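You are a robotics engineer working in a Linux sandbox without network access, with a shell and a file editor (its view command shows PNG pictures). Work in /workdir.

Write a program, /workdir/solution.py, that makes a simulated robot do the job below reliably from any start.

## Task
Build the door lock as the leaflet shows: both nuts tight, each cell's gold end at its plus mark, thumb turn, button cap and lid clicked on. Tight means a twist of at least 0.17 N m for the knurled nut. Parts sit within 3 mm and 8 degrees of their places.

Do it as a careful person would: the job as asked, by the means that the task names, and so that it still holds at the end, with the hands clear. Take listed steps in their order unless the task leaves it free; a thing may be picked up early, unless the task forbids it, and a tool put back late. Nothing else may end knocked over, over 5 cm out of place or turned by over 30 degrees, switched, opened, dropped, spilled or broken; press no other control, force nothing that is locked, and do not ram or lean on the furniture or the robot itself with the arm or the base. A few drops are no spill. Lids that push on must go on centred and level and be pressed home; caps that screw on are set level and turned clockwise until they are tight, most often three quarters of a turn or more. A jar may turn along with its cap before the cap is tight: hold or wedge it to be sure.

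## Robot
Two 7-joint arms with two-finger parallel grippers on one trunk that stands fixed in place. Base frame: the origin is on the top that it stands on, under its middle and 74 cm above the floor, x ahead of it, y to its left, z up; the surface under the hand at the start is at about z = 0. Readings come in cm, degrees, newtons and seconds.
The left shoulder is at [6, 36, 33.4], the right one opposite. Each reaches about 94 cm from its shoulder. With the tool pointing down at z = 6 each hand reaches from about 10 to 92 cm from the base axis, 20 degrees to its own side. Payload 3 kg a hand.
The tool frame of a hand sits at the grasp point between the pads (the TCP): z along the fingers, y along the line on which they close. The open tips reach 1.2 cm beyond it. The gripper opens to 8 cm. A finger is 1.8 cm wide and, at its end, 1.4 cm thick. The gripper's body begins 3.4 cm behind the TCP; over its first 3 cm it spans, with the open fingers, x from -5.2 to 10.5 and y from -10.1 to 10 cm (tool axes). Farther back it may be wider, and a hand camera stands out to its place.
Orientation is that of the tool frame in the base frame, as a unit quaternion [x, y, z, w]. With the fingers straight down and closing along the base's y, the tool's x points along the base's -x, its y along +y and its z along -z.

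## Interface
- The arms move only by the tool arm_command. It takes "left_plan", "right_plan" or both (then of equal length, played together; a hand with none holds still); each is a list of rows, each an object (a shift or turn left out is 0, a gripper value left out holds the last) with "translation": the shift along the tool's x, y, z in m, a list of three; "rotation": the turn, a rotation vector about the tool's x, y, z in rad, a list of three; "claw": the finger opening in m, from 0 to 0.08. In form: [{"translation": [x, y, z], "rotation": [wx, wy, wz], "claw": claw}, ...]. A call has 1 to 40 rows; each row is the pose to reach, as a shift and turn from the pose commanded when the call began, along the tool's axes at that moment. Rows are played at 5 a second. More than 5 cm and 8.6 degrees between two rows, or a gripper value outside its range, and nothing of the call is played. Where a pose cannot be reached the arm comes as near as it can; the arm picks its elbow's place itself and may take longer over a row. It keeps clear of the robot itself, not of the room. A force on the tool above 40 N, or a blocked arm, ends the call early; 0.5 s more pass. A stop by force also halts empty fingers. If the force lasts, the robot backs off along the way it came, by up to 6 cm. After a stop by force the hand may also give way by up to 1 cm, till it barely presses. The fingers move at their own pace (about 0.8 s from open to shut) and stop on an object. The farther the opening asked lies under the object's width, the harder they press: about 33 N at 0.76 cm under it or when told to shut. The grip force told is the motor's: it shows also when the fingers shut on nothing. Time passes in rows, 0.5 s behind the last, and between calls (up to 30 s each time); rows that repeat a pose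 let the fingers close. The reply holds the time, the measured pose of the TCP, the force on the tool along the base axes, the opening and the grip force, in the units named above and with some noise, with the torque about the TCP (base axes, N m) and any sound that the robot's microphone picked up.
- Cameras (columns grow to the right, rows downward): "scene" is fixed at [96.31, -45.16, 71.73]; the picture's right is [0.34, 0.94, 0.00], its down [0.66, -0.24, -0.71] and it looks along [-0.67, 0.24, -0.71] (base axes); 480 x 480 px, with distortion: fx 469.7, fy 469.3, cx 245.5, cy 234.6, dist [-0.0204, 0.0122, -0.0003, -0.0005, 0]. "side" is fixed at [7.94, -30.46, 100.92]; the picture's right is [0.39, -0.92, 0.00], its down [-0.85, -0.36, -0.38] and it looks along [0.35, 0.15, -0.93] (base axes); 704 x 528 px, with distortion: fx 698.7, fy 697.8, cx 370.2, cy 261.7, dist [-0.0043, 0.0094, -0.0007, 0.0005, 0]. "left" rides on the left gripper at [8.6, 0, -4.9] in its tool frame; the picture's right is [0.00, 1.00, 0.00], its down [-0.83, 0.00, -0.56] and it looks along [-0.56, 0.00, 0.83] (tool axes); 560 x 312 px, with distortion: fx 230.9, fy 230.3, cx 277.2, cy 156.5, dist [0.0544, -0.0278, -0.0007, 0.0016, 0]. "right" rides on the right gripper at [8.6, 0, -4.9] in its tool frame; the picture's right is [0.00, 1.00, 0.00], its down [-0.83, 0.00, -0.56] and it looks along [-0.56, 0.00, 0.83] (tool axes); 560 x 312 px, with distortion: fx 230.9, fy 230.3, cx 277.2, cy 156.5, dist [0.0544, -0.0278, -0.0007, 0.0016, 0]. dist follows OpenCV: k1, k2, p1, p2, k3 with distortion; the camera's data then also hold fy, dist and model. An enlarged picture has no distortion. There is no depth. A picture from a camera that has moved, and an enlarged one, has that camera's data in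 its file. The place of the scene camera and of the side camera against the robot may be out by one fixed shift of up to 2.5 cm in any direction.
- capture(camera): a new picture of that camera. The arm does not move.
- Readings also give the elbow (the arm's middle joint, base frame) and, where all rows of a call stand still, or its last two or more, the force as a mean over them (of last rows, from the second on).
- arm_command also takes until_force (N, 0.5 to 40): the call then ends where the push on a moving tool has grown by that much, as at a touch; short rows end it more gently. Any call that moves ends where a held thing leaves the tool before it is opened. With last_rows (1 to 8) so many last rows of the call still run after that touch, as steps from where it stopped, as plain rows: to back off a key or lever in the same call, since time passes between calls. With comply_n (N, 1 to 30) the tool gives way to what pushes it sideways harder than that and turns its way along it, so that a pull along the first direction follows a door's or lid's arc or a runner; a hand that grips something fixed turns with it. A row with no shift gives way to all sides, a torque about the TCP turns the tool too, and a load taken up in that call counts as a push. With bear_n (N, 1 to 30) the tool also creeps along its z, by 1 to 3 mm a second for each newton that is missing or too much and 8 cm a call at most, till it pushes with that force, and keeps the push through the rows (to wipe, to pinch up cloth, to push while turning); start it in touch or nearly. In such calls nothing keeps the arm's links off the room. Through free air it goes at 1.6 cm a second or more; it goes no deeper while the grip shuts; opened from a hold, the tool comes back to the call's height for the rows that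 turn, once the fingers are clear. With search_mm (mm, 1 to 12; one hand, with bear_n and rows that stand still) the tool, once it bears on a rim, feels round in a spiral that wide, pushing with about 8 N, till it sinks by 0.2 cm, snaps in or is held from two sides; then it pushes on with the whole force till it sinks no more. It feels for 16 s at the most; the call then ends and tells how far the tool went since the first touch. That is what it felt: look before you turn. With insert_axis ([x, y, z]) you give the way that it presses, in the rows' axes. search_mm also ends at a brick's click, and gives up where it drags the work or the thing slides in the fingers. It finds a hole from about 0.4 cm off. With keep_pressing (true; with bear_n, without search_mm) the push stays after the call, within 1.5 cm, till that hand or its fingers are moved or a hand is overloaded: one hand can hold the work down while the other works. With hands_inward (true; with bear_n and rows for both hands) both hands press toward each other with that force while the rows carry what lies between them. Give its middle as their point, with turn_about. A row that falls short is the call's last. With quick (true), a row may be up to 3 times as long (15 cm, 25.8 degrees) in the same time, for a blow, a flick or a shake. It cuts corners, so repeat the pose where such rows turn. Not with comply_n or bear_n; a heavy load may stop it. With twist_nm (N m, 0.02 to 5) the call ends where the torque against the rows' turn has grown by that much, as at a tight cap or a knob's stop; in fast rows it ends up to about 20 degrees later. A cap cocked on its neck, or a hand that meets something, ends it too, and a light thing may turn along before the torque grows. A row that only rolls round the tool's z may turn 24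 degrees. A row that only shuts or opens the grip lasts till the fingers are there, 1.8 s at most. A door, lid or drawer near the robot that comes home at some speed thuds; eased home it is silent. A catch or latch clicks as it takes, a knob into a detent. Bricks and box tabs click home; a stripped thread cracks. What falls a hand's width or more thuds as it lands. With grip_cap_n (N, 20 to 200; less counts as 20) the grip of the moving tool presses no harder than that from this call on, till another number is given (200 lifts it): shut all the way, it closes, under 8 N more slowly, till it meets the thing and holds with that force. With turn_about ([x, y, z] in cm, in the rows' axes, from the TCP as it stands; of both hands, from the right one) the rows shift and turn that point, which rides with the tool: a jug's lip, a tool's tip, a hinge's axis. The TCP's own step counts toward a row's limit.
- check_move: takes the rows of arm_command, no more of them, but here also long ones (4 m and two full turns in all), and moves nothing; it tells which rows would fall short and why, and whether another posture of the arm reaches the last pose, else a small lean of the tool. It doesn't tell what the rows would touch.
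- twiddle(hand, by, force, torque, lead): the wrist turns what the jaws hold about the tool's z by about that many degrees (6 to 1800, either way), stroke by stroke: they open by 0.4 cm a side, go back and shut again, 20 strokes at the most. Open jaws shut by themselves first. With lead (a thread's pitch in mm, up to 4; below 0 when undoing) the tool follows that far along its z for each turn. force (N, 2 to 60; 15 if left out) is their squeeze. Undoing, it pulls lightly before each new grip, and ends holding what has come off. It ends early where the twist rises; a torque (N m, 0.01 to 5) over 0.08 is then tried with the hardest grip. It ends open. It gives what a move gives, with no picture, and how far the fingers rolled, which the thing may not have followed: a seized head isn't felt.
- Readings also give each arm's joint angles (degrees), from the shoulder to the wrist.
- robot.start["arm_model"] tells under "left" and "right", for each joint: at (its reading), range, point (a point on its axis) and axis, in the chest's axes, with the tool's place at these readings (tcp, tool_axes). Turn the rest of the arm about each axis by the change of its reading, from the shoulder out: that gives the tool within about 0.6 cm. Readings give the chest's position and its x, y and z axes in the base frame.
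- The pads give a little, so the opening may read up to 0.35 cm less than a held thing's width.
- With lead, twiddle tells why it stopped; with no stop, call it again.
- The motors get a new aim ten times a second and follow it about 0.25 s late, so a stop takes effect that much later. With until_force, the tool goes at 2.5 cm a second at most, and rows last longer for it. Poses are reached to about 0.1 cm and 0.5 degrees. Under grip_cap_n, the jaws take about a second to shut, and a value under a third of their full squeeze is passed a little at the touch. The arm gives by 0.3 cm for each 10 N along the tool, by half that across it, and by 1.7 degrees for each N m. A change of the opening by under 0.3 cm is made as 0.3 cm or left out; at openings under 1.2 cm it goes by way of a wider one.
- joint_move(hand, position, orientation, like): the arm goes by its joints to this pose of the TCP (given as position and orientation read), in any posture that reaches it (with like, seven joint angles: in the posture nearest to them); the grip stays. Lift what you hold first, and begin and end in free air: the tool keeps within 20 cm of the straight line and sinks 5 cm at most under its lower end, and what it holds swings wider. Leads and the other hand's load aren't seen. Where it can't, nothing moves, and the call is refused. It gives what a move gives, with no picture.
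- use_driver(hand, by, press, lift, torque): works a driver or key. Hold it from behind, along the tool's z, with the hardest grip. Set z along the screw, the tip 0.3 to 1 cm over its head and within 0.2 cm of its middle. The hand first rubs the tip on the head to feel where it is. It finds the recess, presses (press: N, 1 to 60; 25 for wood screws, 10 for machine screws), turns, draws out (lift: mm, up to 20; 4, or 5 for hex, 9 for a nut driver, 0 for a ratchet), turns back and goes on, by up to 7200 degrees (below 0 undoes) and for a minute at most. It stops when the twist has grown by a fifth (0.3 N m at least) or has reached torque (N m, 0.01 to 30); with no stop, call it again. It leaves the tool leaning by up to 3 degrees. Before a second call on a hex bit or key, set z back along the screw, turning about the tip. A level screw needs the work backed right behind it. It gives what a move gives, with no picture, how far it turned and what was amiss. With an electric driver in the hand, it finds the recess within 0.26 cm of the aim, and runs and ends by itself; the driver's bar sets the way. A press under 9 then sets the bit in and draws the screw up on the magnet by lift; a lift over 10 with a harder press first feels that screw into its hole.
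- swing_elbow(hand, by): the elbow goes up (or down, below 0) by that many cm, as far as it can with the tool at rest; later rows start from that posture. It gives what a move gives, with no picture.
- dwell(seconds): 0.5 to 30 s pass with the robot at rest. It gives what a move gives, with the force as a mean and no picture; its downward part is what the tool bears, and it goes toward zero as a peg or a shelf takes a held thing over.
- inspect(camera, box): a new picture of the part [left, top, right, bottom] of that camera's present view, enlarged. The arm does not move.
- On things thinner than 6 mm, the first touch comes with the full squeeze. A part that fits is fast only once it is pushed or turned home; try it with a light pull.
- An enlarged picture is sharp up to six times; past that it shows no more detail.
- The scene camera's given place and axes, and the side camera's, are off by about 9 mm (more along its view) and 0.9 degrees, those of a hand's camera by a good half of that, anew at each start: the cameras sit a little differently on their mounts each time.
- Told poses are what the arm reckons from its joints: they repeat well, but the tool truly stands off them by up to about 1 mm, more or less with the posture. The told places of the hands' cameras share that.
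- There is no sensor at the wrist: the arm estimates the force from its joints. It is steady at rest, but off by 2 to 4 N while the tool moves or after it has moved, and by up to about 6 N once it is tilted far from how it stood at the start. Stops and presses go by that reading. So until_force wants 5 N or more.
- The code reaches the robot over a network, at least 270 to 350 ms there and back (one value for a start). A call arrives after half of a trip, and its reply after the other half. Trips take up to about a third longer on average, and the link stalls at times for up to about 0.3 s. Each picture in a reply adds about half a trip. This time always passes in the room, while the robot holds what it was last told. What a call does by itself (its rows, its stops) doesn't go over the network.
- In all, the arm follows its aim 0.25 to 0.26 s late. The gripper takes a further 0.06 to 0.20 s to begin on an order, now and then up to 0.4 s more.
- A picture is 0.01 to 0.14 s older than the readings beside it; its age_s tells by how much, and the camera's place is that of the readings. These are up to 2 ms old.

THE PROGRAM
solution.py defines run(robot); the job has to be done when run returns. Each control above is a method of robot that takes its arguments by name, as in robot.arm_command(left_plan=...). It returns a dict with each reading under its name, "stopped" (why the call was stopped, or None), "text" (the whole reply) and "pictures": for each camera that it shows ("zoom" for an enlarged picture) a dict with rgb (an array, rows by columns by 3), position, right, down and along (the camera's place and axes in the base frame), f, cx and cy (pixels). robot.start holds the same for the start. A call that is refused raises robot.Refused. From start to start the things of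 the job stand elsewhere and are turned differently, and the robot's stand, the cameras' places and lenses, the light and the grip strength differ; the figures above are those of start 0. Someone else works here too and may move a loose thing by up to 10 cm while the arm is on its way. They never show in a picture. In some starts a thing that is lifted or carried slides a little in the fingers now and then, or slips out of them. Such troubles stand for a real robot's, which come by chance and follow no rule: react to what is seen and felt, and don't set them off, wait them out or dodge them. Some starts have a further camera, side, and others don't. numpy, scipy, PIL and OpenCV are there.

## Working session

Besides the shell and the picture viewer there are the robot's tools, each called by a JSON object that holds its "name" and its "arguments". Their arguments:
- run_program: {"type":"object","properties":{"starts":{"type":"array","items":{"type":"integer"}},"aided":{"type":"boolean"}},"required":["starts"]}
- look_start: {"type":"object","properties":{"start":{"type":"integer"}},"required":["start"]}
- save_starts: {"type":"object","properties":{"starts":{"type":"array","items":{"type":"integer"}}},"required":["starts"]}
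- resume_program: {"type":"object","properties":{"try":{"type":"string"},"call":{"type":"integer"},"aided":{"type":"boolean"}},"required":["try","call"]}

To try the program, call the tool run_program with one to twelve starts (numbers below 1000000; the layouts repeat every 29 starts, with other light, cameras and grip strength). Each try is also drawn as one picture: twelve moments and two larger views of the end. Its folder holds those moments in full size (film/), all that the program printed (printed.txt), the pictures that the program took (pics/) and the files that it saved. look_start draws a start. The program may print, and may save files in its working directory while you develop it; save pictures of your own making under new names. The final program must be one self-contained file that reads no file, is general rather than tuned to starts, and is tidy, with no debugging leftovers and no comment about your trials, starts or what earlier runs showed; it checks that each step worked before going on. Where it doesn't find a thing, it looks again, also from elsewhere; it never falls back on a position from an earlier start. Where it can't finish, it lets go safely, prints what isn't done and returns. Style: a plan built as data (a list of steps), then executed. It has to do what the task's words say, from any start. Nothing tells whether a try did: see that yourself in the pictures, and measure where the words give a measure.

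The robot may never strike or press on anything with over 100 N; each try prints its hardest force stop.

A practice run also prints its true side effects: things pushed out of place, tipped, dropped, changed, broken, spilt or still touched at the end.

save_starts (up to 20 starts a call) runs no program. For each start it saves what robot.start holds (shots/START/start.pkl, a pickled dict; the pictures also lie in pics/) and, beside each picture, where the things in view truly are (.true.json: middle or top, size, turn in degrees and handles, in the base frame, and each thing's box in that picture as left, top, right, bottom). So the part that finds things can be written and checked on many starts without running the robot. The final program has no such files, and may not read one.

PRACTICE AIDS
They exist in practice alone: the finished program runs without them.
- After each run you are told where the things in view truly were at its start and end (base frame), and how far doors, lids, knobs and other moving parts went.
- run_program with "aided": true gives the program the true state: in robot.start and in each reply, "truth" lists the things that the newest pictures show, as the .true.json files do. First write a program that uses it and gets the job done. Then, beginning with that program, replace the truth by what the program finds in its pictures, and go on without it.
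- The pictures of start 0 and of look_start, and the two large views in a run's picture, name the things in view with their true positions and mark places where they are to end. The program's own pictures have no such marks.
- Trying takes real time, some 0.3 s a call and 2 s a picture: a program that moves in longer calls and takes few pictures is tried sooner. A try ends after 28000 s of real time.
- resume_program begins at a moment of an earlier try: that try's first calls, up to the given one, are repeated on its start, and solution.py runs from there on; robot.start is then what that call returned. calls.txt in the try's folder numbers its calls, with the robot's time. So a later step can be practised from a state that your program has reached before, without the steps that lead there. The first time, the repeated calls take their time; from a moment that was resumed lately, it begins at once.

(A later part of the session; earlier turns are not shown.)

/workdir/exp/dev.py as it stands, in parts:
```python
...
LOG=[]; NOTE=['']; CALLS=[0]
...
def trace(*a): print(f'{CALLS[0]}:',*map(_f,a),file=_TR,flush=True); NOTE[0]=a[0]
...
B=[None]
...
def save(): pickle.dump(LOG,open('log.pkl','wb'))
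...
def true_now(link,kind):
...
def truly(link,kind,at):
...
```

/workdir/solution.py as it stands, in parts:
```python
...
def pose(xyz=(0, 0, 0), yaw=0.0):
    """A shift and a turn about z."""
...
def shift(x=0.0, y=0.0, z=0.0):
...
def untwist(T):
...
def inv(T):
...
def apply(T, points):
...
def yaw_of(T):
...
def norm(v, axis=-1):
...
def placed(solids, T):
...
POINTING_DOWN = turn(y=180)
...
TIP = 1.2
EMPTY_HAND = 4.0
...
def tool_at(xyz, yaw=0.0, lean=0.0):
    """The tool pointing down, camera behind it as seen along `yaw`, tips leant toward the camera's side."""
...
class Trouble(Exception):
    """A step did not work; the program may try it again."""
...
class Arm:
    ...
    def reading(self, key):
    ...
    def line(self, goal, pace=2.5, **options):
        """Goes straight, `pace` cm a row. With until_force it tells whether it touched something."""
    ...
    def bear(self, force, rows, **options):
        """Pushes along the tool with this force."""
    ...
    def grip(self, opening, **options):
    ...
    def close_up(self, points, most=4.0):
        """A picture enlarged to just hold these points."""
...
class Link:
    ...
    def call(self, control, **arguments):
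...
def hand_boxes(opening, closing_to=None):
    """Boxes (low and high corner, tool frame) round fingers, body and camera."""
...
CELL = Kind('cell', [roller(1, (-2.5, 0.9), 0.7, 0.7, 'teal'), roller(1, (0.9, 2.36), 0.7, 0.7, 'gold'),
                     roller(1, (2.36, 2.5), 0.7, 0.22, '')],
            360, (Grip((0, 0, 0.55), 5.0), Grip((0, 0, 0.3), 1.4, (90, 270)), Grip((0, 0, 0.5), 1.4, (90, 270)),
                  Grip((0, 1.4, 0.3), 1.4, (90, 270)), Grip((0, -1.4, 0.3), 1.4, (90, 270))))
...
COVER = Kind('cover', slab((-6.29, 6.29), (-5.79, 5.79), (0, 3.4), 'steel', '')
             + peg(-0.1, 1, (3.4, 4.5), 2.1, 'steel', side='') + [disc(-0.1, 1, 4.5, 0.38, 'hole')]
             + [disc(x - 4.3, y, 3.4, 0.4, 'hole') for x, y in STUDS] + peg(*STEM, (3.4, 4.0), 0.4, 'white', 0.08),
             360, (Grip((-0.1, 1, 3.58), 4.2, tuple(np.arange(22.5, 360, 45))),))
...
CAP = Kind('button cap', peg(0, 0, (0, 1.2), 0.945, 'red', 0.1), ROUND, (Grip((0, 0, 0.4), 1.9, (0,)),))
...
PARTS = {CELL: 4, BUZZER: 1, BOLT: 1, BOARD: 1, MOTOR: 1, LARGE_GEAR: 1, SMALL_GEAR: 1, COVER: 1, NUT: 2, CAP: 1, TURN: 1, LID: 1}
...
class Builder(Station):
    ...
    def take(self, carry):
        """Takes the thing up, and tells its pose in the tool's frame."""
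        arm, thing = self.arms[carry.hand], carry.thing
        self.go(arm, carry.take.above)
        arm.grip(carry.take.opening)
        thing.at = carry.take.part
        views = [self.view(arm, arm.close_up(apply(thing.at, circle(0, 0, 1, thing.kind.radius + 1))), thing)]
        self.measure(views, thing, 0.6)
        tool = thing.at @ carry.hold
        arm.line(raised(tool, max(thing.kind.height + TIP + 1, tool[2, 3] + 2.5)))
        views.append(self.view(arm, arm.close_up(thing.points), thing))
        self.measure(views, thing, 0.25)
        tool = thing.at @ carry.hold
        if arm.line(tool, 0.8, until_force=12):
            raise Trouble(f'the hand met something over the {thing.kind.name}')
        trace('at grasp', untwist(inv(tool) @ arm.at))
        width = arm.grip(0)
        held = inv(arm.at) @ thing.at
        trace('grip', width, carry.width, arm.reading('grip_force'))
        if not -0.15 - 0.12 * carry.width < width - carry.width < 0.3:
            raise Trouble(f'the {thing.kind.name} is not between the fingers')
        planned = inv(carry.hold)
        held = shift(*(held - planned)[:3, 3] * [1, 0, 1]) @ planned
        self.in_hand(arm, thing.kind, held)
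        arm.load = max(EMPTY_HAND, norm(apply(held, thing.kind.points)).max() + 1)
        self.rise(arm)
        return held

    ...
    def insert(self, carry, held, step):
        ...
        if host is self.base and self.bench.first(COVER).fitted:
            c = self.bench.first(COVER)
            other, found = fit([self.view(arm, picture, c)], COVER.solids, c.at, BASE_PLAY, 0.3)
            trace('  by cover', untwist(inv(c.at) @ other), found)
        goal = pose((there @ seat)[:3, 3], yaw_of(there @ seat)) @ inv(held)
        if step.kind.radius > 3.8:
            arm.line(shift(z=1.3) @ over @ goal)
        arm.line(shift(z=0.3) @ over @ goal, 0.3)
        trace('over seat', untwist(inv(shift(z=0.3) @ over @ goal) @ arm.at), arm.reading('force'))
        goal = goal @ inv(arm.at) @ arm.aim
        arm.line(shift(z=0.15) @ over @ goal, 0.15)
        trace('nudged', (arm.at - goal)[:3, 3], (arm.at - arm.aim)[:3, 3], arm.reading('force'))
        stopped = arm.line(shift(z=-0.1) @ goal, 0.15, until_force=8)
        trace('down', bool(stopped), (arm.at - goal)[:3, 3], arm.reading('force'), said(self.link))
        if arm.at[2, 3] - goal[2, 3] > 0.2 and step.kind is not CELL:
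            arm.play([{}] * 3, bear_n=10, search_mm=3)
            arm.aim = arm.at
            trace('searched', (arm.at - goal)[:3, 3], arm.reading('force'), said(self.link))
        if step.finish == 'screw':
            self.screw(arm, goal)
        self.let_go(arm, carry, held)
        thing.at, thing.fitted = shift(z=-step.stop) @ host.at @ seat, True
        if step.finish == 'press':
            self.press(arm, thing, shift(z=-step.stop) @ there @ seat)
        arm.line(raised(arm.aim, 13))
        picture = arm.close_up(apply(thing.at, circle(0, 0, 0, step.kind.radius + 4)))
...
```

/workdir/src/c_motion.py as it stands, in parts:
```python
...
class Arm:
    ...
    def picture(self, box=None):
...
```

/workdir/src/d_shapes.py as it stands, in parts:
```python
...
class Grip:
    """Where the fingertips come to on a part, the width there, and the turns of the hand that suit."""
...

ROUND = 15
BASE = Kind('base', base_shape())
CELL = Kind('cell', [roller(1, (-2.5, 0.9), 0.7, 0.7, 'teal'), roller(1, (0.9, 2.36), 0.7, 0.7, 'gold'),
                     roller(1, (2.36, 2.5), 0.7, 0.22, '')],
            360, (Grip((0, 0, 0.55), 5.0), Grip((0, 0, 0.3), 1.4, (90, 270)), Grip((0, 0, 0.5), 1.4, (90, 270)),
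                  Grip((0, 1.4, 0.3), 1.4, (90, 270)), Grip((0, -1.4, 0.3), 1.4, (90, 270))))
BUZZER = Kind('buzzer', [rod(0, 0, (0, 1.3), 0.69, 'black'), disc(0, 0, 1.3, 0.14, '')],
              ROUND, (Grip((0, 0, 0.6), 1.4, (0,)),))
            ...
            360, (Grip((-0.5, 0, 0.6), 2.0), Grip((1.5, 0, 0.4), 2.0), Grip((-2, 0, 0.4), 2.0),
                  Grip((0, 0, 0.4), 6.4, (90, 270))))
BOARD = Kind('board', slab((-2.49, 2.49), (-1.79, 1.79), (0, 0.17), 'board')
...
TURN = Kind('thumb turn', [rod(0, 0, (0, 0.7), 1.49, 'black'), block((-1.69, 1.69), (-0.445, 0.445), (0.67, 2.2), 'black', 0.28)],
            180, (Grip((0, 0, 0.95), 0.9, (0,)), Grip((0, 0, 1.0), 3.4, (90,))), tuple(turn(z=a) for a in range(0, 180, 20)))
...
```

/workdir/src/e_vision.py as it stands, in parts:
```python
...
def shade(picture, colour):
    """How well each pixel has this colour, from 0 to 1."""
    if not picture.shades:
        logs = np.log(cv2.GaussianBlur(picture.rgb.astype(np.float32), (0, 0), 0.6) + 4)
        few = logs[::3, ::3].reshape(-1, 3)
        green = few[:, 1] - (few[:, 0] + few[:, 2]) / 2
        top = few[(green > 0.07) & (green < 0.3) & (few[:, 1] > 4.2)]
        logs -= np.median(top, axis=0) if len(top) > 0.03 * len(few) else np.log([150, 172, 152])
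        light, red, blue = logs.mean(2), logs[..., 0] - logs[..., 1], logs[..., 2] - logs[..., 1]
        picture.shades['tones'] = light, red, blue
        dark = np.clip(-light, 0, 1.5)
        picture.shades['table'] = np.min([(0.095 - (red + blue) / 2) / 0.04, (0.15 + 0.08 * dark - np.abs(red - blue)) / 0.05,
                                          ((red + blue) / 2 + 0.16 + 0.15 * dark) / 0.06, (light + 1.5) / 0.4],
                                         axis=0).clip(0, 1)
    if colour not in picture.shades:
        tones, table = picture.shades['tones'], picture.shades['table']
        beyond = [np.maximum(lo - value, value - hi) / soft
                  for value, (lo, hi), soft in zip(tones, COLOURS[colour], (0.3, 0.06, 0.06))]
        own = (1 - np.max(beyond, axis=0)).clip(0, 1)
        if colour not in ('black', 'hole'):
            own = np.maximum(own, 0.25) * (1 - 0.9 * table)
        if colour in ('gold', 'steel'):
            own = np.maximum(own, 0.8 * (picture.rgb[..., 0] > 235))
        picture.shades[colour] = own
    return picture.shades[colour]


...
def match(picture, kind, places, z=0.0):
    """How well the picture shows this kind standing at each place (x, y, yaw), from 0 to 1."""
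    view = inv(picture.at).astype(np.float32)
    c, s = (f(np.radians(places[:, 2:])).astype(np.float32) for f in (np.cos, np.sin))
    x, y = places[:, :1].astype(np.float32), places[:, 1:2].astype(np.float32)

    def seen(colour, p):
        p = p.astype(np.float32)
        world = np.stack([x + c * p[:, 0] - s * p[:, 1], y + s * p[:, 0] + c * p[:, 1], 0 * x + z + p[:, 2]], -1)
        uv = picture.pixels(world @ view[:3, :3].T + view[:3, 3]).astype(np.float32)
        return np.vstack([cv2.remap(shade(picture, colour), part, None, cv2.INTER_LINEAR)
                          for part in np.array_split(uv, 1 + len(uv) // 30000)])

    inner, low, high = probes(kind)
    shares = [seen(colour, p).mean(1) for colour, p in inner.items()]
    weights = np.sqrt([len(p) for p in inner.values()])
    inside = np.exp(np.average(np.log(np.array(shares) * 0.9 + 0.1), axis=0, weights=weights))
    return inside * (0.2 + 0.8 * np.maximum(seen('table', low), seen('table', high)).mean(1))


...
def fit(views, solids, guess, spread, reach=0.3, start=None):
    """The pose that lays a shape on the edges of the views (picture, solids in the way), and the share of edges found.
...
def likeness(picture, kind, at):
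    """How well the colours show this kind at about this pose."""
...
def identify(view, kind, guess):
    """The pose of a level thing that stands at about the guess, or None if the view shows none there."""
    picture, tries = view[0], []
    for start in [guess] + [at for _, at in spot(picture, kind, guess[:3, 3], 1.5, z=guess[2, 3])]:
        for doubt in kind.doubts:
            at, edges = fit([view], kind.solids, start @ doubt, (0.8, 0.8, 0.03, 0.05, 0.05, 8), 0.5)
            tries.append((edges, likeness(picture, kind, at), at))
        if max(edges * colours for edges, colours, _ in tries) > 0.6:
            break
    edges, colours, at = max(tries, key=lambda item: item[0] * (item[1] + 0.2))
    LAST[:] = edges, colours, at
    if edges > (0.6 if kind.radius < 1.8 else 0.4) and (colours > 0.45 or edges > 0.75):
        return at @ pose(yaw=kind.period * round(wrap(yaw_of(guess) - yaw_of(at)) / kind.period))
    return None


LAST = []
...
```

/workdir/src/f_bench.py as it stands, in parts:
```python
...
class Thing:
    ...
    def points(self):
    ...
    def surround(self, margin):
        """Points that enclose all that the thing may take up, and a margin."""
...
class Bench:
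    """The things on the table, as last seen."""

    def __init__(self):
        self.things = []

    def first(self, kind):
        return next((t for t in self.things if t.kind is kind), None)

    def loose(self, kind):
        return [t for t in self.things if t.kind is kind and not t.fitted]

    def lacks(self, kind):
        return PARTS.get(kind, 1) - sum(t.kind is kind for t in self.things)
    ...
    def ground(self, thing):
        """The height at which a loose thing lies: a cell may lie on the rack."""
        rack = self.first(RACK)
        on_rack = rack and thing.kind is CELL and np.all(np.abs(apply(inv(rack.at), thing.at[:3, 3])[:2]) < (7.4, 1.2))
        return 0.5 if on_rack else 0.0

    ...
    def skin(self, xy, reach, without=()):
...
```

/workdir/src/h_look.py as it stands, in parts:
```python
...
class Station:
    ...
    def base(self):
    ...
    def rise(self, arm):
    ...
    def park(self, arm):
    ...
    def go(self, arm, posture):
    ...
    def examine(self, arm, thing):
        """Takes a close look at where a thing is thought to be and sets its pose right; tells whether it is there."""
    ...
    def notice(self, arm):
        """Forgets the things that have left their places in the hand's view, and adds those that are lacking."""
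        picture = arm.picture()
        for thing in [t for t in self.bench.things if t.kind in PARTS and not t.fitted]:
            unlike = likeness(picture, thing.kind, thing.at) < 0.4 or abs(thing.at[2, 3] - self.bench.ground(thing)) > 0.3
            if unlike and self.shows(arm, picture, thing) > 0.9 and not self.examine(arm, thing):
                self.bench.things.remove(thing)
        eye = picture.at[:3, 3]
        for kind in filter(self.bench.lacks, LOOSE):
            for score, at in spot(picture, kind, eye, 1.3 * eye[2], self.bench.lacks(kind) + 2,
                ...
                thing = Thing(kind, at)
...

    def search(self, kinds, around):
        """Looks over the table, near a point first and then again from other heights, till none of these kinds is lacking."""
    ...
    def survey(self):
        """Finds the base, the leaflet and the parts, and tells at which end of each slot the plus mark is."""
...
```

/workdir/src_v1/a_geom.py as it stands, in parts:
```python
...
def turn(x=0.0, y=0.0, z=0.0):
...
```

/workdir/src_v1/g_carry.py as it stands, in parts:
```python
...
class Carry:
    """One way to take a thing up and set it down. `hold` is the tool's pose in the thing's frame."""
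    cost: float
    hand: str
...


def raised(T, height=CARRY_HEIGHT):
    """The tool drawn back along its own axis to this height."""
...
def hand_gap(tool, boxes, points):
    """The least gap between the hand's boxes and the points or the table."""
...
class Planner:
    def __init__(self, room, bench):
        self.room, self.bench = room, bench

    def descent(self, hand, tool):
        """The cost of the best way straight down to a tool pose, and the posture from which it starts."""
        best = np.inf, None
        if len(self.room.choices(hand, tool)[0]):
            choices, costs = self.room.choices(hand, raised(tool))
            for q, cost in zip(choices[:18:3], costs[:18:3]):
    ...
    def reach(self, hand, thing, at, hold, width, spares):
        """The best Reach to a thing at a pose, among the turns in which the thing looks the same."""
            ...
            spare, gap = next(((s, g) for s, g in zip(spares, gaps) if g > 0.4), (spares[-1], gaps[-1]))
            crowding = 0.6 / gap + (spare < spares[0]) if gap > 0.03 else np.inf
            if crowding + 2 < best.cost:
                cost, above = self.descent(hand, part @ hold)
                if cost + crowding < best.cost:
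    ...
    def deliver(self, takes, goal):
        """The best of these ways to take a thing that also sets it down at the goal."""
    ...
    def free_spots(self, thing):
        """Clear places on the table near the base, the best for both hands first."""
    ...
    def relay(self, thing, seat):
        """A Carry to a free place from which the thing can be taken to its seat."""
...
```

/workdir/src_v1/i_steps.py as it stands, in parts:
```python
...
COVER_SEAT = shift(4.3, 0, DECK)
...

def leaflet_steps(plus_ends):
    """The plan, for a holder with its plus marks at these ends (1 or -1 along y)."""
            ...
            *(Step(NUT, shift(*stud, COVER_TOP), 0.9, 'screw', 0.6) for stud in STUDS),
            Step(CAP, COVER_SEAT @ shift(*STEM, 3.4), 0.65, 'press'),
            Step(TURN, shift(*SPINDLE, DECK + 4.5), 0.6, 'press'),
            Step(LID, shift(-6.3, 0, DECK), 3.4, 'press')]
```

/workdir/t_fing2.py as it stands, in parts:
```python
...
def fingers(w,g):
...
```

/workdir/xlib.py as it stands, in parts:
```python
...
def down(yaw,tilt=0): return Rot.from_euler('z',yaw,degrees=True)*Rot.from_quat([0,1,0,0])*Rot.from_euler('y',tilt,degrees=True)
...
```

View /workdir/view/a.png

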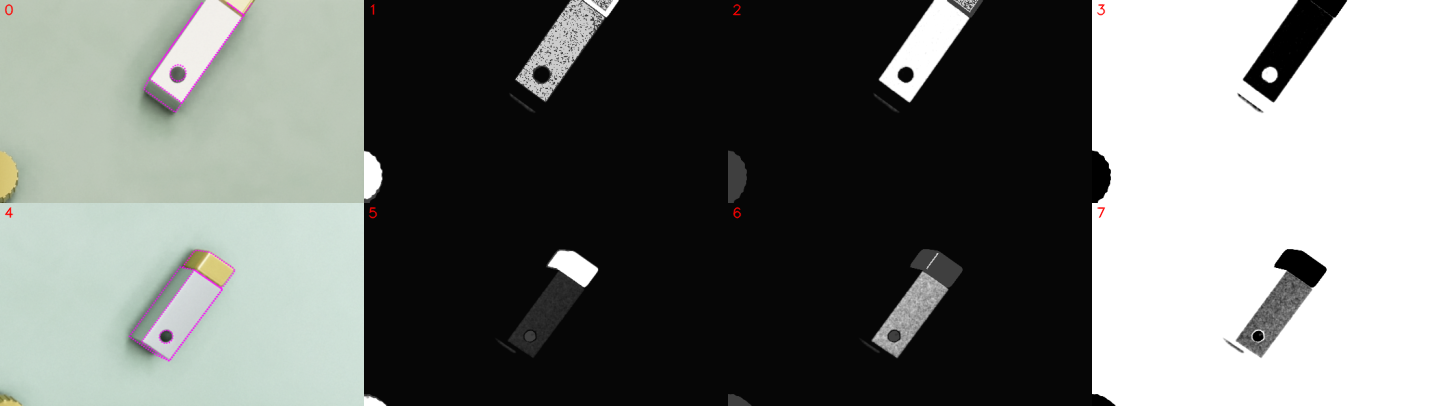

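```bash
cd /workdir; python - <<'E'
p='src/e_vision.py'; s=open(p).read()
s=s.replace("""        if colour in ('gold', 'steel'):
            own = np.maximum(own, 0.8 * (picture.rgb[..., 0] > 235))
""","""        if colour == 'gold':
            glare = (picture.rgb[..., 0] > 230) & (tones[1] - tones[2] > 0.14)
            own = np.maximum(own, 0.8 * glare)
""")
s=s.replace("""            tries.append((edges, likeness(picture, kind, at), at))
        if max(edges * colours for edges, colours, _ in tries) > 0.6:
            break
    edges, colours, at = max(tries, key=lambda item: item[0] * (item[1] + 0.2))
    LAST[:] = edges, colours, at
    if edges > (0.6 if kind.radius < 1.8 else 0.4) and (colours > 0.45 or edges > 0.75):
""","""            tries.append((edges * (likeness(picture, kind, at) + 0.2), edges, at))
        score, edges, at = max(tries, key=lambda item: item[0])
        if score > 0.75:
            break
    LAST[:] = edges, score, at
    if score > (0.6 if kind in (BUZZER, TURN) else 0.38) and edges > (0.55 if kind.radius < 3 else 0.4):
""")
open(p,'w').write(s)
p='src/d_shapes.py'; s=open(p).read()
s=s.replace("Grip((0, -1.4, 0.3), 1.4, (90, 270))))","Grip((0, -1.4, 0.3), 1.4, (90, 270))), EITHER_WAY)")
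s=s.replace("Grip((0, 0, 0.4), 6.4, (90, 270))))","Grip((0, 0, 0.4), 6.4, (90, 270))), EITHER_WAY)")
s=s.replace("ROUND = 15\n","ROUND = 15\nEITHER_WAY = (np.eye(4), turn(z=180))\n")
open(p,'w').write(s)
E
python t_ex.py $(cd runs; ls -d 014_*) | grep -v "^014.* rack"
```

```text
014_start2 54 cell True False [  0.39   0.26   0.6  116.38] [41.3 -6.7]
014_start2 85 bolt True False [0.52 0.37 0.16 0.65] [ 21.9 -61.4]
014_start2 118 nut True False [0.88 0.36 0.17 0.  ] [ 31.9 -54.7]
014_start28 25 cell False True [0.86 0.77 0.   0.  ] [ 44.8 -18.2]
('board', True, True) 5 edges 0.90-0.96 col 0.89-1.11 err 0.19 0 t 0.1
('bolt', False, False) 16 edges 0.07-0.43 col 0.03-0.29 err 0.00 0 t 0.3
('bolt', True, False) 1 edges 0.52-0.52 col 0.37-0.37 err 0.16 1 t 0.1
('bolt', True, True) 6 edges 0.45-0.79 col 0.46-0.94 err 0.23 1 t 0.1
('button cap', True, True) 6 edges 0.74-0.96 col 0.82-1.15 err 0.11 0 t 0.0
('buzzer', False, False) 37 edges 0.00-0.52 col 0.00-0.48 err 0.00 0 t 0.1
('buzzer', True, True) 7 edges 0.95-1.00 col 0.89-1.16 err 0.33 0 t 0.1
('cell', False, False) 3 edges 0.20-0.58 col 0.15-0.33 err 0.00 0 t 0.2
('cell', False, True) 1 edges 0.86-0.86 col 0.77-0.77 err 0.00 0 t 0.1
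('cell', True, False) 1 edges 0.39-0.39 col 0.26-0.26 err 0.60 116 t 0.2
('cell', True, True) 34 edges 0.84-0.99 col 0.47-1.17 err 0.33 1 t 0.2
('cover', False, False) 10 edges 0.02-0.17 col 0.01-0.11 err 0.00 0 t 0.1
('cover', True, True) 3 edges 0.88-0.96 col 0.87-1.08 err 0.29 1 t 0.1
('large gear', False, False) 10 edges 0.05-0.23 col 0.02-0.15 err 0.00 0 t 0.1
('large gear', True, True) 6 edges 0.62-0.89 col 0.65-1.02 err 0.30 0 t 0.1
('lid', False, False) 1 edges 0.16-0.16 col 0.10-0.10 err 0.00 0 t 0.1
('lid', True, True) 11 edges 0.69-0.98 col 0.75-1.15 err 0.21 1 t 0.1
('motor', True, True) 5 edges 0.68-0.81 col 0.81-0.98 err 0.13 1 t 0.0
('nut', False, False) 32 edges 0.20-0.36 col 0.14-0.29 err 0.00 0 t 0.2
('nut', True, False) 1 edges 0.88-0.88 col 0.36-0.36 err 0.17 0 t 0.1
('nut', True, True) 9 edges 0.78-0.95 col 0.47-1.15 err 0.38 0 t 0.1
('rack', False, False) 5 edges 0.35-0.52 col 0.18-0.35 err 0.00 0 t 1.0
('rack', False, True) 16 edges 0.50-0.82 col 0.40-0.70 err 0.00 0 t 1.0
('small gear', True, True) 6 edges 0.80-0.95 col 0.66-1.07 err 0.16 0 t 0.1
('thumb turn', False, False) 14 edges 0.13-0.70 col 0.08-0.50 err 0.00 0 t 0.6
('thumb turn', True, True) 5 edges 0.93-0.97 col 0.79-1.10 err 0.18 2 t 0.2
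```

```bash
cd /workdir; sed -i "s/    if score > (0.6 if kind in (BUZZER, TURN) else 0.38) and edges > (0.55 if kind.radius < 3 else 0.4):/    if edges > 0.8 or score > (0.6 if kind in (BUZZER, TURN) else 0.38) and edges > (0.55 if kind.radius < 3 else 0.4):/" src/e_vision.py; cat t_align2.py; python t_align2.py 2>&1 | tail -40; grep -n "in hand\|host\|seated\|by cover" runs/011_start16/printed.txt | cut -c1-170
```

```text
from t_align import *
import re
def printed(run):
    out={}
    for l in open(glob.glob(f'runs/{run:03d}_*/printed.txt')[0]):
        m=re.match(r'(\d+): measure .*\[(.*)\] (\S+)',l)
        if m: out[int(m[1])]=pose(list(map(float,m[2].split())),float(m[3]))
    return out
old={id(L9):printed(9),id(L11):printed(11)}; rows=[]
for L,a,b,c,k in cases:
    st=S[k]; pa,pb,pc=P(L[a]),P(L[b]),P(L[c]); things=state(L[b]); th=min([t for t in things if t.kind is st.kind],key=lambda t:norm(t.xy-pb.tool[:2,3])); idx=things.index(th)
    R=pb.tool[:3,:3].T; O=old[id(L)][b]; ds=[]
    for views,sz in(([pb],.001),([pb],.05),([pa,pb],.08)):
        T,f=fit([view(p,things,th) for p in views],st.kind.solids,th.at@shift(z=-th.at[2,3]),(.6,.6,sz,.05,.05,6),.3); ds.append(R@(T-O)[:3,3]*[1,0,1])
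    things=state(L[c]); host=things[0]; H=things[idx]; told=pose(L[c]['read'][L[c]['cam']+'_position']); told[:3,:3]=Rotation.from_quat(L[c]['read'][L[c]['cam']+'_orientation']).as_matrix()
    held=inv(told)@H.at
    for t in things:
        if t.kind is COVER and t.fitted: t.at=TB@COVER_SEAT@shift(0,.07)
        elif t.fitted and t.kind is not BASE: t.at=TB@inv(host.at)@t.at
    R=pc.tool[:3,:3].T; true=R@(tr(L[c],st.kind,pc.tool[:3,3])-TB@st.seat)[:3,3]; out=f'{st.kind.name:11s}{L[b]["cam"][0]} '; row=[]
    Bs=[fit([view(pc,things,host)],BASE.solids,TB,(.2,.2,sz,.05,.05,.2),.3)[0] for sz in(.001,.05,.15)]
    for d,T in zip(ds,Bs):
        e=R@(pc.tool@shift(*d)@held-T@st.seat)[:3,3]-true; row.append(e); out+=' | '+' '.join(f'{v:5.2f}' for v in e)
    ph=P(L[c-1]) if L is L11 else pc; h=shift(*ds[0])@held
    for sp in((.3,.1,.001,.1,.1,1),(.5,.1,.5,.1,.1,1)):
        seen,f=fit([(ph,placed(finger_solids(ph.opening),ph.tool))],placed(st.kind.solids,h),ph.tool,sp,.5)
        e=R@(seen@h-Bs[0 if sp[2]<.1 else 2]@st.seat)[:3,3]-true; row.append(e); out+=' || '+' '.join(f'{v:5.2f}' for v in e)
    print(out); rows.append(row)
rows=np.array(rows)[[0,1,2,3,4,5,7,8,9,10,11,12,13,15]]; print('mean',rows.mean(0).round(2).tolist()); print('sd',rows.std(0).round(2).tolist())
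cell       l  | -0.05  0.02  0.07 | -0.02  0.06  0.02 | -0.01  0.06  0.01 ||  0.11  0.05  0.07 ||  0.03  0.05  0.08
cell       r  |  0.13  0.04 -0.07 |  0.12  0.04 -0.05 |  0.07  0.04 -0.00 ||  0.16 -0.03 -0.07 ||  0.06 -0.01  0.01
cell       r  |  0.07  0.04 -0.03 |  0.04  0.04 -0.00 |  0.03  0.03  0.01 ||  0.09  0.01 -0.03 ||  0.05  0.02  0.00
cell       r  |  0.12  0.05 -0.06 |  0.07  0.04 -0.03 |  0.03  0.04  0.02 ||  0.15 -0.02 -0.06 ||  0.26 -0.06 -0.16
buzzer     r  |  0.19 -0.11  0.09 |  0.20 -0.14  0.10 |  0.17 -0.14  0.13 ||  0.01 -0.01  0.09 || -0.01 -0.03  0.09
bolt       r  | -0.37 -0.03  0.01 | -0.37 -0.03  0.01 | -0.38 -0.03  0.02 || -0.03 -0.03  0.01 || -0.02 -0.04 -0.02
board      l  |  0.05 -0.03 -0.22 |  0.00 -0.02 -0.17 | -0.01 -0.01 -0.16 ||  0.31 -0.03 -0.22 ||  0.02 -0.01  0.09
motor      l  |  0.21 -0.03  0.07 |  0.16 -0.03  0.08 |  0.14 -0.03  0.10 ||  0.04 -0.06  0.07 || -0.02 -0.06  0.06
large gear l  | -0.07  0.14  0.07 | -0.06  0.09  0.06 | -0.06  0.09  0.06 ||  0.11  0.03  0.07 || -0.03  0.02  0.11
small gear l  |  0.04  0.07 -0.03 |  0.05  0.05 -0.05 |  0.02  0.05 -0.02 ||  0.14 -0.04 -0.03 ||  0.04 -0.05 -0.01
cover      l  | -0.01 -0.07  0.01 |  0.00 -0.07  0.11 |  0.00 -0.06  0.08 || -0.02 -0.13  0.01 ||  0.00 -0.06  0.08
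nut        r  | -0.05 -0.02  0.01 | -0.03 -0.02  0.00 | -0.09 -0.02  0.05 ||  0.02 -0.03  0.01 || -0.00 -0.03  0.04
nut        r  |  0.04 -0.06  0.01 |  0.05 -0.06 -0.01 | -0.11 -0.05  0.12 ||  0.06 -0.07  0.01 ||  0.07 -0.07  0.00
button cap r  |  0.04 -0.03 -0.00 | -0.01 -0.03  0.04 | -0.08 -0.03  0.10 ||  0.06 -0.04 -0.00 ||  0.01 -0.04  0.03
thumb turn r  |  0.02 -0.08 -0.18 | -0.00 -0.08 -0.18 | -0.01 -0.08 -0.18 ||  0.25 -0.09 -0.18 ||  0.00 -0.09  0.06
lid        r  |  0.02 -0.02  0.06 | -0.00 -0.02  0.06 | -0.02 -0.02  0.06 ||  0.05 -0.02  0.06 ||  0.01 -0.04  0.10
mean [[0.02, -0.0, 0.01], [0.02, -0.01, 0.02], [-0.02, -0.01, 0.05], [0.07, -0.03, 0.01], [0.03, -0.03, 0.03]]
sd [[0.14, 0.06, 0.05], [0.13, 0.06, 0.05], [0.13, 0.06, 0.05], [0.06, 0.04, 0.05], [0.07, 0.03, 0.07]]
6:9: in hand [0.01 -0.00 -0.04 -0.12 -0.10 0.02] 0.85 [0.00 0.00 -0.04 -0.08 -0.05 0.02] 0.85 3.57
7:14: in hand [0.01 -0.01 -0.05 -0.15 -0.03 -0.00] 0.86 [0.01 -0.00 -0.04 -0.08 -0.01 0.01] 0.86 3.57
8:15: host [0.00 -0.01 -0.02 -0.00 0.00 0.00] 0.71
13:23: seated [0.01 0.04 -0.16 0.01 0.02 0.12] 0.55 [0.04 -0.13 0.11 0.11 0.08 0.27] 0.85
30:41: in hand [0.16 -0.01 -0.07 -0.02 0.75 0.34] 0.93 [0.08 -0.00 -0.01 -0.00 -0.01 0.09] 0.93 1.97
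31:45: in hand [0.17 -0.01 -0.08 -0.01 0.91 0.47] 1.00 [0.05 -0.01 0.00 0.01 0.09 0.23] 1.00 1.97
32:46: host [-0.11 -0.01 0.01 0.04 -0.01 0.04] 0.75
33:46:   by cover [-0.01 0.09 -0.04 0.00 -0.01 -0.01] 0.76
43:58: seated [0.05 0.08 0.01 0.05 0.00 0.06] 0.68 [0.06 0.05 0.04 0.32 -0.07 -0.70] 0.88
61:67: in hand [0.20 -0.01 -0.13 0.06 0.29 0.24] 0.98 [0.03 -0.00 -0.02 0.00 -0.16 -0.07] 0.93 2.03
62:72: in hand [0.19 -0.01 -0.13 0.03 0.28 0.35] 1.00 [0.03 -0.01 -0.02 -0.01 -0.18 -0.04] 0.98 2.03
63:73: host [-0.12 0.02 0.03 0.01 0.00 0.04] 0.59
64:73:   by cover [-0.02 0.16 -0.09 0.02 -0.01 -0.17] 0.56
74:85: seated [-0.18 0.09 -0.19 -0.01 0.03 -0.03] 0.67 [0.23 -0.11 0.10 0.20 0.99 0.02] 0.87
93:95: in hand [0.09 -0.00 -0.08 -0.04 0.08 -0.14] 0.97 [0.02 0.00 -0.03 -0.00 -0.08 0.01] 0.97 1.77
94:100: in hand [0.09 -0.01 -0.08 0.03 0.09 -0.18] 0.98 [0.02 -0.00 -0.03 -0.00 -0.08 -0.06] 0.98 1.77
95:101: host [0.01 0.18 -0.10 0.01 -0.01 -0.38] 0.93
101:111: seated [0.00 0.17 -0.08 0.04 -0.03 -0.56] 0.98 [-0.05 -0.02 0.10 0.05 0.12 0.28] 0.96
121:122: in hand [0.03 -0.00 -0.01 -0.28 0.13 0.18] 0.95 [0.03 0.00 -0.01 -0.02 0.01 0.60] 0.95 3.33
122:126: in hand [0.09 -0.00 -0.05 -0.01 -1.25 0.29] 0.98 [0.03 -0.00 -0.02 -0.01 0.01 0.34] 0.98 3.33
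128:138: in hand [0.03 0.00 -0.02 0.47 0.42 0.37] 0.96 [0.02 -0.00 0.00 0.03 0.02 0.45] 1.00 0.84
129:142: in hand [0.01 0.00 0.23 0.30 0.26 0.24] 0.99 [0.21 -0.01 0.01 -0.02 -0.02 -0.21] 0.85 0.81
130:143: host [-0.04 0.00 -0.03 0.03 -0.00 -0.03] 0.87
131:143:   by cover [-0.02 0.18 -0.10 0.02 0.04 -0.40] 0.76
138:154: seated [-0.02 0.09 0.00 0.03 -0.00 -0.06] 0.51 [0.01 -0.11 -0.02 -0.20 -0.25 -0.50] 0.98
159:165: in hand [0.01 -0.00 0.05 0.27 0.55 0.27] 0.93 [0.03 -0.00 0.02 0.06 -0.00 0.11] 0.87 1.10
160:170: in hand [0.04 -0.01 0.03 0.03 -0.55 0.13] 0.96 [0.04 -0.01 0.02 0.04 -0.15 0.07] 0.95 1.10
161:171: host [-0.05 0.02 -0.02 0.02 -0.01 -0.01] 0.74
162:171:   by cover [-0.00 0.25 -0.11 0.02 -0.03 -0.13] 0.91
168:182: seated [0.03 0.01 -0.04 0.02 -0.03 0.05] 0.67 [-0.10 -0.03 0.04 -0.19 -0.68 -0.20] 0.73
```

```bash
cd /workdir; python - <<'E'
p='src/g_carry.py'; s=open(p).read()
s=s.replace('''    """One way to take a thing up and set it down. `hold` is the tool's pose in the thing's frame."""''','''    """One way to take a thing up and set it down. `hold` is the tool's pose in the thing's frame."""''')
s=s.replace('''        self.room, self.bench = room, bench
''','''        self.room, self.bench = room, bench
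        self.failed = []

    def shun(self, carry):
        """Makes later plans differ from one that did not work."""
        self.failed += [(carry.hand, reach.part @ carry.hold) for reach in (carry.take, carry.put)]
''')
s=s.replace('''            crowding = 0.6 / gap + (spare < spares[0]) if gap > 0.03 else np.inf
''','''            crowding = 0.6 / gap + (spare < spares[0]) if gap > 0.03 else np.inf
            crowding += 4 * sum(h == hand and norm(untwist(inv(T) @ part @ hold) * [8, 8, 8, 1, 1, 1]) < 25 for h, T in self.failed)
''')
s+='''
    def aside(self, carry):
        """The same Carry, to a free place on the table."""
        spots = self.free_spots(carry.thing)
        ways = (self.deliver([replace(carry, cost=0)], pose(spot, yaw))
                for spot in spots for yaw in np.arange(0, carry.thing.kind.period, 90))
        return next(filter(None, ways), None)
'''
open(p,'w').write(s)
p='src/h_look.py'; s=open(p).read()
s=s.replace("                self.bench.things.remove(thing)\n","                self.bench.forget(thing)\n")
open(p,'w').write(s)
p='src/f_bench.py'; s=open(p).read()
s=s.replace('''    """The things on the table, as last seen."""

    def __init__(self):
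        self.things = []
''','''    """The things on the table, as last seen, and the places from which things have gone."""

    def __init__(self):
        self.things, self.gaps = [], []

    def forget(self, thing):
        self.things.remove(thing)
        self.gaps.append(thing.xy)
''')
s=s.replace('''        """The height at which a loose thing lies: a cell may lie on the rack."""
''','''        """The height at which a loose thing lies: on the table, on the base, or a cell on the rack."""
        if thing.at[2, 3] > 1:
            return thing.at[2, 3]
''')
open(p,'w').write(s)
p='src/e_vision.py'; s=open(p).read()
s=s.replace("    return inside * (0.2 + 0.8 * np.maximum(seen('table', low), seen('table', high)).mean(1))","    if z > 1:\n        return inside\n    return inside * (0.2 + 0.8 * np.maximum(seen('table', low), seen('table', high)).mean(1))")
open(p,'w').write(s)
p='src/i_steps.py'; s=open(p).read()
s=s.replace("DECK + 4.5), 0.6","DECK + 4.6), 0.5")
open(p,'w').write(s)
E
cat > src/j_work.py <<'E'


# ---------------------------------------------------------------- handling the parts
# How far a pose may be off its guess, along and about the axes.

LYING = (0.4, 0.4, 0.04, 0.05, 0.05, 5)
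STANDING = (0.2, 0.2, 0.15, 0.05, 0.05, 0.3)
HELD_LEVEL = (0.5, 0.1, 0.5, 0.1, 0.1, 2)
HELD_TILTED = (0.5, 0.1, 0.5, 2, 12, 3)
SEATED = (0.3, 0.3, 0.3, 3, 3, 4)
NUT_TORQUE_NM = 0.26
NUT_PITCH_MM = 1.0


class Builder(Station):
    """Carries out the steps. `carry` is what a hand holds now, with the hold as last seen."""

    def __init__(self, robot):
        super().__init__(robot)
        self.planner = Planner(self.room, self.bench)
        self.carry = None

    def do(self, step):
        """Fits one part; after a trouble it clears the hands, looks for what has gone and plans anew."""
        self.planner.failed = []
        for _ in range(10):
            carry = None
            try:
                self.clear_hands()
                while self.bench.gaps:
                    self.search(PARTS, self.bench.gaps.pop())
                carry, direct = self.plan(step)
                trace('==', step.kind.name, 'direct' if direct else 'relay', carry.hand, carry.cost, carry.width, np.degrees(np.arccos(-carry.hold[2, 2])), self.link.readings['t'])
                self.take(carry)
                if direct:
                    return self.fit_in(step)
                self.set_down()
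            except Trouble as trouble:
                print(f'Trouble with the {step.kind.name}: {trouble}.')
                if carry:
                    self.planner.shun(carry)
        raise Trouble(f'the {step.kind.name} could not be fitted')

    def plan(self, step):
        """A Carry for the step's part, and whether it leads to the seat or to a better place on the table."""
        if not self.bench.loose(step.kind):
            self.search([step.kind], self.base.xy)
        seat, things = self.base.at @ step.seat @ shift(z=step.stop), self.bench.loose(step.kind)
        carries = list(filter(None, (self.planner.direct(thing, seat) for thing in things)))
        if carries:
            return min(carries, key=lambda carry: carry.cost), True
        carry = next(filter(None, (self.planner.relay(thing, seat) for thing in things)), None)
        if not carry:
            raise Trouble('no hand can take it' if things else 'it is not to be found')
        return carry, False

    # -- taking and putting

    def take(self, carry):
        arm, thing = self.arms[carry.hand], carry.thing
        self.go(arm, carry.take.above)
        arm.grip(carry.take.opening)
        thing.at = carry.take.part
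        self.notice(arm)
        if thing in self.bench.things and not self.examine(arm, thing):
            self.bench.forget(thing)
        tool = thing.at @ carry.hold
        if thing not in self.bench.things or norm(apply(thing.at - carry.take.part, thing.kind.points)).max() > 2:
            raise Trouble('it is not where it was')
        self.approach(arm, raised(tool, max(thing.points[:, 2].max() + TIP + 1, tool[2, 3] + 2.5)))
        view = self.view(arm, arm.close_up(thing.surround(0.3)), thing)
        at, edges = fit([view], thing.kind.solids, thing.at, LYING)
        trace('near', untwist(inv(thing.at) @ at), edges, truly(self.link, thing.kind, at))
        if edges < 0.35:
            raise Trouble('it is not under the hand')
        thing.at, tool = at, at @ carry.hold
        if hand_gap(tool, hand_boxes(carry.take.opening), self.bench.skin(thing.xy, 12, [thing])) < -0.1:
            raise Trouble('there is no room for the fingers')
        self.approach(arm, tool)
        width = arm.grip(0)
        self.carry = replace(carry, width=width)
        arm.load = max(EMPTY_HAND, norm(apply(inv(carry.hold), thing.kind.points)).max() + 1)
        trace('grip', untwist(inv(tool) @ arm.at), width, carry.width, arm.reading('grip_force'))
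        if not -0.2 - 0.14 * carry.width < width - carry.width < 0.3:
            self.let_go(arm, carry.take.opening, at)
            raise Trouble('the fingers did not get it right')
        self.rise(arm)

    def approach(self, arm, goal):
        if arm.line(goal, 0.5, until_force=12):
            raise Trouble('the hand met something')

    def look_in_hand(self, arm):
        """Sets the hold right by a picture, since a part may lie off the middle or slide in the fingers."""
        carry, thing = self.carry, self.carry.thing
        if abs(arm.width - carry.width) > 0.2 + 0.1 * carry.width:
            raise Trouble('it has slipped')
        thing.at = arm.at @ inv(carry.hold)
        view = self.view(arm, arm.close_up(thing.surround(0.5)), thing)
        tool, solids = view[0].tool, placed(thing.kind.solids, inv(carry.hold))
        level, tilted = (fit([view], solids, tool, spread, 0.55) for spread in (HELD_LEVEL, HELD_TILTED))
        seen, edges = tilted if tilted[1] > level[1] + 0.08 else level
        trace('in hand', untwist(inv(tool) @ level[0]), level[1], untwist(inv(tool) @ tilted[0]), tilted[1], arm.width)
        if edges < 0.4:
            raise Trouble('it lies askew in the fingers')
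        carry.hold = carry.hold @ inv(seen) @ tool

    def let_go(self, arm, opening, at):
        self.carry.thing.at, self.carry, arm.load = at, None, EMPTY_HAND
        arm.grip(opening)

    def set_down(self):
        arm, put = self.arms[self.carry.hand], self.carry.put
        self.go(arm, put.above)
        with suppress(Trouble):
            self.look_in_hand(arm)
        goal = put.part @ self.carry.hold
        self.approach(arm, shift(z=1.5) @ goal)
        arm.line(shift(z=-0.1) @ goal, 0.2, until_force=8)
        trace('set down', (arm.at - goal)[:3, 3], arm.reading('force'))
        self.let_go(arm, put.opening, put.part)
        self.rise(arm)

    def clear_hands(self):
        """Puts aside what a hand still holds, or notes that it has gone."""
        if self.carry:
            arm, thing = self.arms[self.carry.hand], self.carry.thing
            if arm.width < 0.3:
                trace('DROPPED', thing.kind.name, arm.at[:3, 3], [(T[:3, 3].round(1).tolist(), t) for T, t in true_now(self.link, thing.kind)])
                self.let_go(arm, 0, pose((*arm.at[:2, 3], 0)))
                self.bench.forget(thing)
            else:
                self.rise(arm)
                self.carry = self.planner.aside(self.carry) or self.carry
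                self.set_down()

    # -- fitting

    def fit_in(self, step):
        arm, thing = self.arms[self.carry.hand], self.carry.thing
        host = self.bench.first(COVER) if step.kind is CAP else self.base
        seat = inv(self.base.at @ (COVER_SEAT if step.kind is CAP else np.eye(4))) @ self.carry.put.part
        self.go(arm, self.carry.put.above)
        clicks = self.link.clicks
        for _ in range(3):
            place = self.line_up(arm, step, host, seat)
            if self.lower(arm, step, place):
                break
            arm.line(shift(z=step.entry + 0.5) @ arm.aim, 0.5)
        else:
            raise Trouble('it does not go into its seat')
        home = shift(z=-step.stop) @ place
        self.let_go(arm, self.carry.put.opening if step.finish != 'screw' else 0, home)
        thing.fitted = True
        if step.finish == 'screw':
            self.screw(arm, step)
        if step.finish in ('press', 'click'):
            self.press(arm, thing, clicks + (step.finish == 'click'))
        arm.line(raised(arm.aim, 13))
        self.check_seat(arm, thing, host, shift(z=-step.stop) @ seat)

    def line_up(self, arm, step, host, seat):
        """Holds the part near its seat, sees both in one view and brings it over the seat; tells where to let it go."""
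        over = shift(z=step.entry - step.stop)
        aside = max(0.0, 2 * (step.kind.radius - 3.8))
        arm.line(shift(z=1.3) @ over @ host.at @ seat @ self.carry.hold @ shift(x=-aside))
        self.look_in_hand(arm)
        seen, edges = fit([self.view(arm, arm.picture(), host)], host.kind.solids, host.at, STANDING)
        trace('host', untwist(inv(host.at) @ seen), edges)
        place = (seen if edges > 0.35 else host.at) @ seat
        place = pose(place[:3, 3], yaw_of(place))
        if aside:
            arm.line(shift(z=1.3) @ over @ place @ self.carry.hold)
        self.approach(arm, shift(z=0.4) @ over @ place @ self.carry.hold)
        trace('over seat', untwist(inv(arm.aim) @ arm.at), arm.reading('force'))
        return place

    def lower(self, arm, step, place):
        """Lowers the part by feel, searching round where it catches; tells whether it got down."""
        def short():
            return (arm.at @ inv(self.carry.hold) - place)[2, 3] > (0.5 if step.kind is CELL else 0.25)

        stopped = arm.line(shift(z=-0.1) @ place @ self.carry.hold, 0.12, until_force=8)
        trace('down', stopped, (arm.at @ inv(self.carry.hold) - place)[:3, 3], arm.reading('force'))
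        for force in () if step.kind is CELL else (6, 12):
            if short():
                arm.bear(force, 3, search_mm=3)
                trace('searched', (arm.at @ inv(self.carry.hold) - place)[:3, 3], arm.reading('force'))
                self.look_in_hand(arm)
        if arm.width < 0.3:
            raise Trouble('it has slipped')
        return not short()

    def press(self, arm, thing, clicks):
        """Presses a part home with the shut fingertips, till it is down and the clicks have been heard."""
        top = tool_at(apply(thing.at, [0, 0, thing.kind.height + TIP]), yaw_of(arm.aim @ POINTING_DOWN))
        arm.line(shift(z=1.4) @ top)
        arm.grip(0)
        for _ in range(3):
            arm.line(shift(z=-0.2) @ top, 0.15, until_force=8)
            trace('touch', (arm.at - top)[:3, 3], arm.reading('force'))
            arm.bear(30, 8)
            trace('pressed', (arm.at - top)[:3, 3], arm.reading('force'), self.link.clicks - clicks)
            if (arm.at - top)[2, 3] < 0.3 and self.link.clicks >= clicks:
                return
            arm.line(shift(z=1.0) @ top, 0.5)
        trace('NOT HOME', thing.kind.name)

    def screw(self, arm, step):
        """Turns the nut down till it stands the twist twice in a row."""
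        start, turned, stalls = arm.at, 0.0, 0
        for _ in range(10):
            reply = self.link.call('twiddle', hand=arm.name, by=720, force=30, torque=NUT_TORQUE_NM, lead=NUT_PITCH_MM)
            arm.aim, rolled = arm.at, abs(reply.get('fingers rolled', 0))
            turned += rolled
            stalls = (1 + (stalls and rolled < 90)) * ('twist' in str(reply['stopped']))
            trace('twiddle', (arm.at - start)[:3, 3], rolled, reply.get('strokes'), arm.reading('force'), arm.width, stalls)
            if stalls == 2:
                return
            sunk = min(turned / 360 * NUT_PITCH_MM / 10, step.stop)
            arm.line(tool_at(start[:3, 3] - [0, 0, sunk], yaw_of(arm.aim @ POINTING_DOWN)), 0.2, until_force=10)
        trace('NOT TIGHT')

    def check_seat(self, arm, thing, host, seat):
        picture = arm.close_up(thing.surround(4))
        seen, _ = fit([self.view(arm, picture, host)], host.kind.solids, host.at, STANDING, 0.25)
        at, edges = fit([self.view(arm, picture, thing)], thing.kind.solids, seen @ seat, SEATED)
        off = untwist(inv(seen @ seat) @ at)
        trace('seated', off, edges, likeness(picture, thing.kind, at), likeness(picture, thing.kind, at @ turn(z=180)), truly(self.link, thing.kind, host.at @ seat))
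        thing.at = host.at @ seat


def run(robot):
    builder = B[0] = Builder(robot)
    left = leaflet_steps((1, 1, 1, 1))
    try:
        left = leaflet_steps(builder.survey())
        while left:
            builder.do(left[0])
            left.pop(0)
    except Trouble as trouble:
        print(f'Stopped: {trouble}.')
    with suppress(Trouble):
        builder.clear_hands()
    for arm in builder.arms.values():
        with suppress(Trouble):
            builder.park(arm)
    print('Not done: ' + ', '.join(step.kind.name for step in left) if left else 'The lock is built.')
E
python - <<'E'
p='/workdir/src/i_steps.py'; s=open(p).read()
s=s.replace("0.65, 'press')","0.65, 'click')").replace("0.5, 'press'),\n","0.5, 'click'),\n").replace("3.4, 'press')","3.4, 'click')")
open(p,'w').write(s); print(s[s.index('def leaflet'):])
E
cat > exp/full.py <<'E'

_run=run
def run(robot):
    c0=_time.process_time()
    for c,p in robot.start['pictures'].items(): LOG.append(dict(call=-1-len(LOG),cam=c,box=None,pic=dict(p,rgb=cv2.imencode('.png',p['rgb'])[1]),read={a:v for a,v in robot.start.items() if a not in('pictures','arm_model')},state=None))
    try: _run(robot)
    except Exception: trace(traceback.format_exc()); print('CRASH',traceback.format_exc()[-300:])
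    save(); trace('END cpu',_time.process_time()-c0)
E
python build.py exp/dev.py exp/full.py >/dev/null; python -m pyflakes solution.py 2>&1 | head; free -m; df -h /workdir | tail -1; du -sh runs; ls -la runs/014_start2/log.pkl
```

```text
def leaflet_steps(plus_ends):
    """The plan, for a holder with its plus marks at these ends (1 or -1 along y)."""
    return [*(Step(CELL, pose((x, 0, DECK), 90 - 90 * end), 1.0, 'press', 0.5) for x, end in zip(SLOTS, plus_ends)),
            Step(BUZZER, shift(*RING, DECK), 0.4),
            Step(BOLT, shift(BOLT_PIN[0] + 2.14, BOLT_PIN[1], DECK), 1.05),
            Step(BOARD, shift(1.3, -3.22, 2.2), 0.75),
            Step(MOTOR, shift(*CRADLE, DECK), 0.4),
            Step(LARGE_GEAR, shift(*SPINDLE, 2.2), 4.55),
            Step(SMALL_GEAR, shift(*POST, 2.2), 1.75),
            Step(COVER, COVER_SEAT, 5.1),
            *(Step(NUT, shift(*stud, COVER_TOP), 0.9, 'screw', 0.6) for stud in STUDS),
            Step(CAP, COVER_SEAT @ shift(*STEM, 3.4), 0.65, 'click'),
            Step(TURN, shift(*SPINDLE, DECK + 4.6), 0.5, 'click'),
            Step(LID, shift(-6.3, 0, DECK), 3.4, 'click')]

python3.13: No module named pyflakes
               total        used        free      shared  buff/cache   available
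Mem:            3984         341        3457          13         408        3643
Swap:              0           0           0
/dev/vda        252G  2.2G   80G   3% /
538M	runs
-rw-r--r-- 1 agent agent 21107715 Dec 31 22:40 runs/014_start2/log.pkl
```

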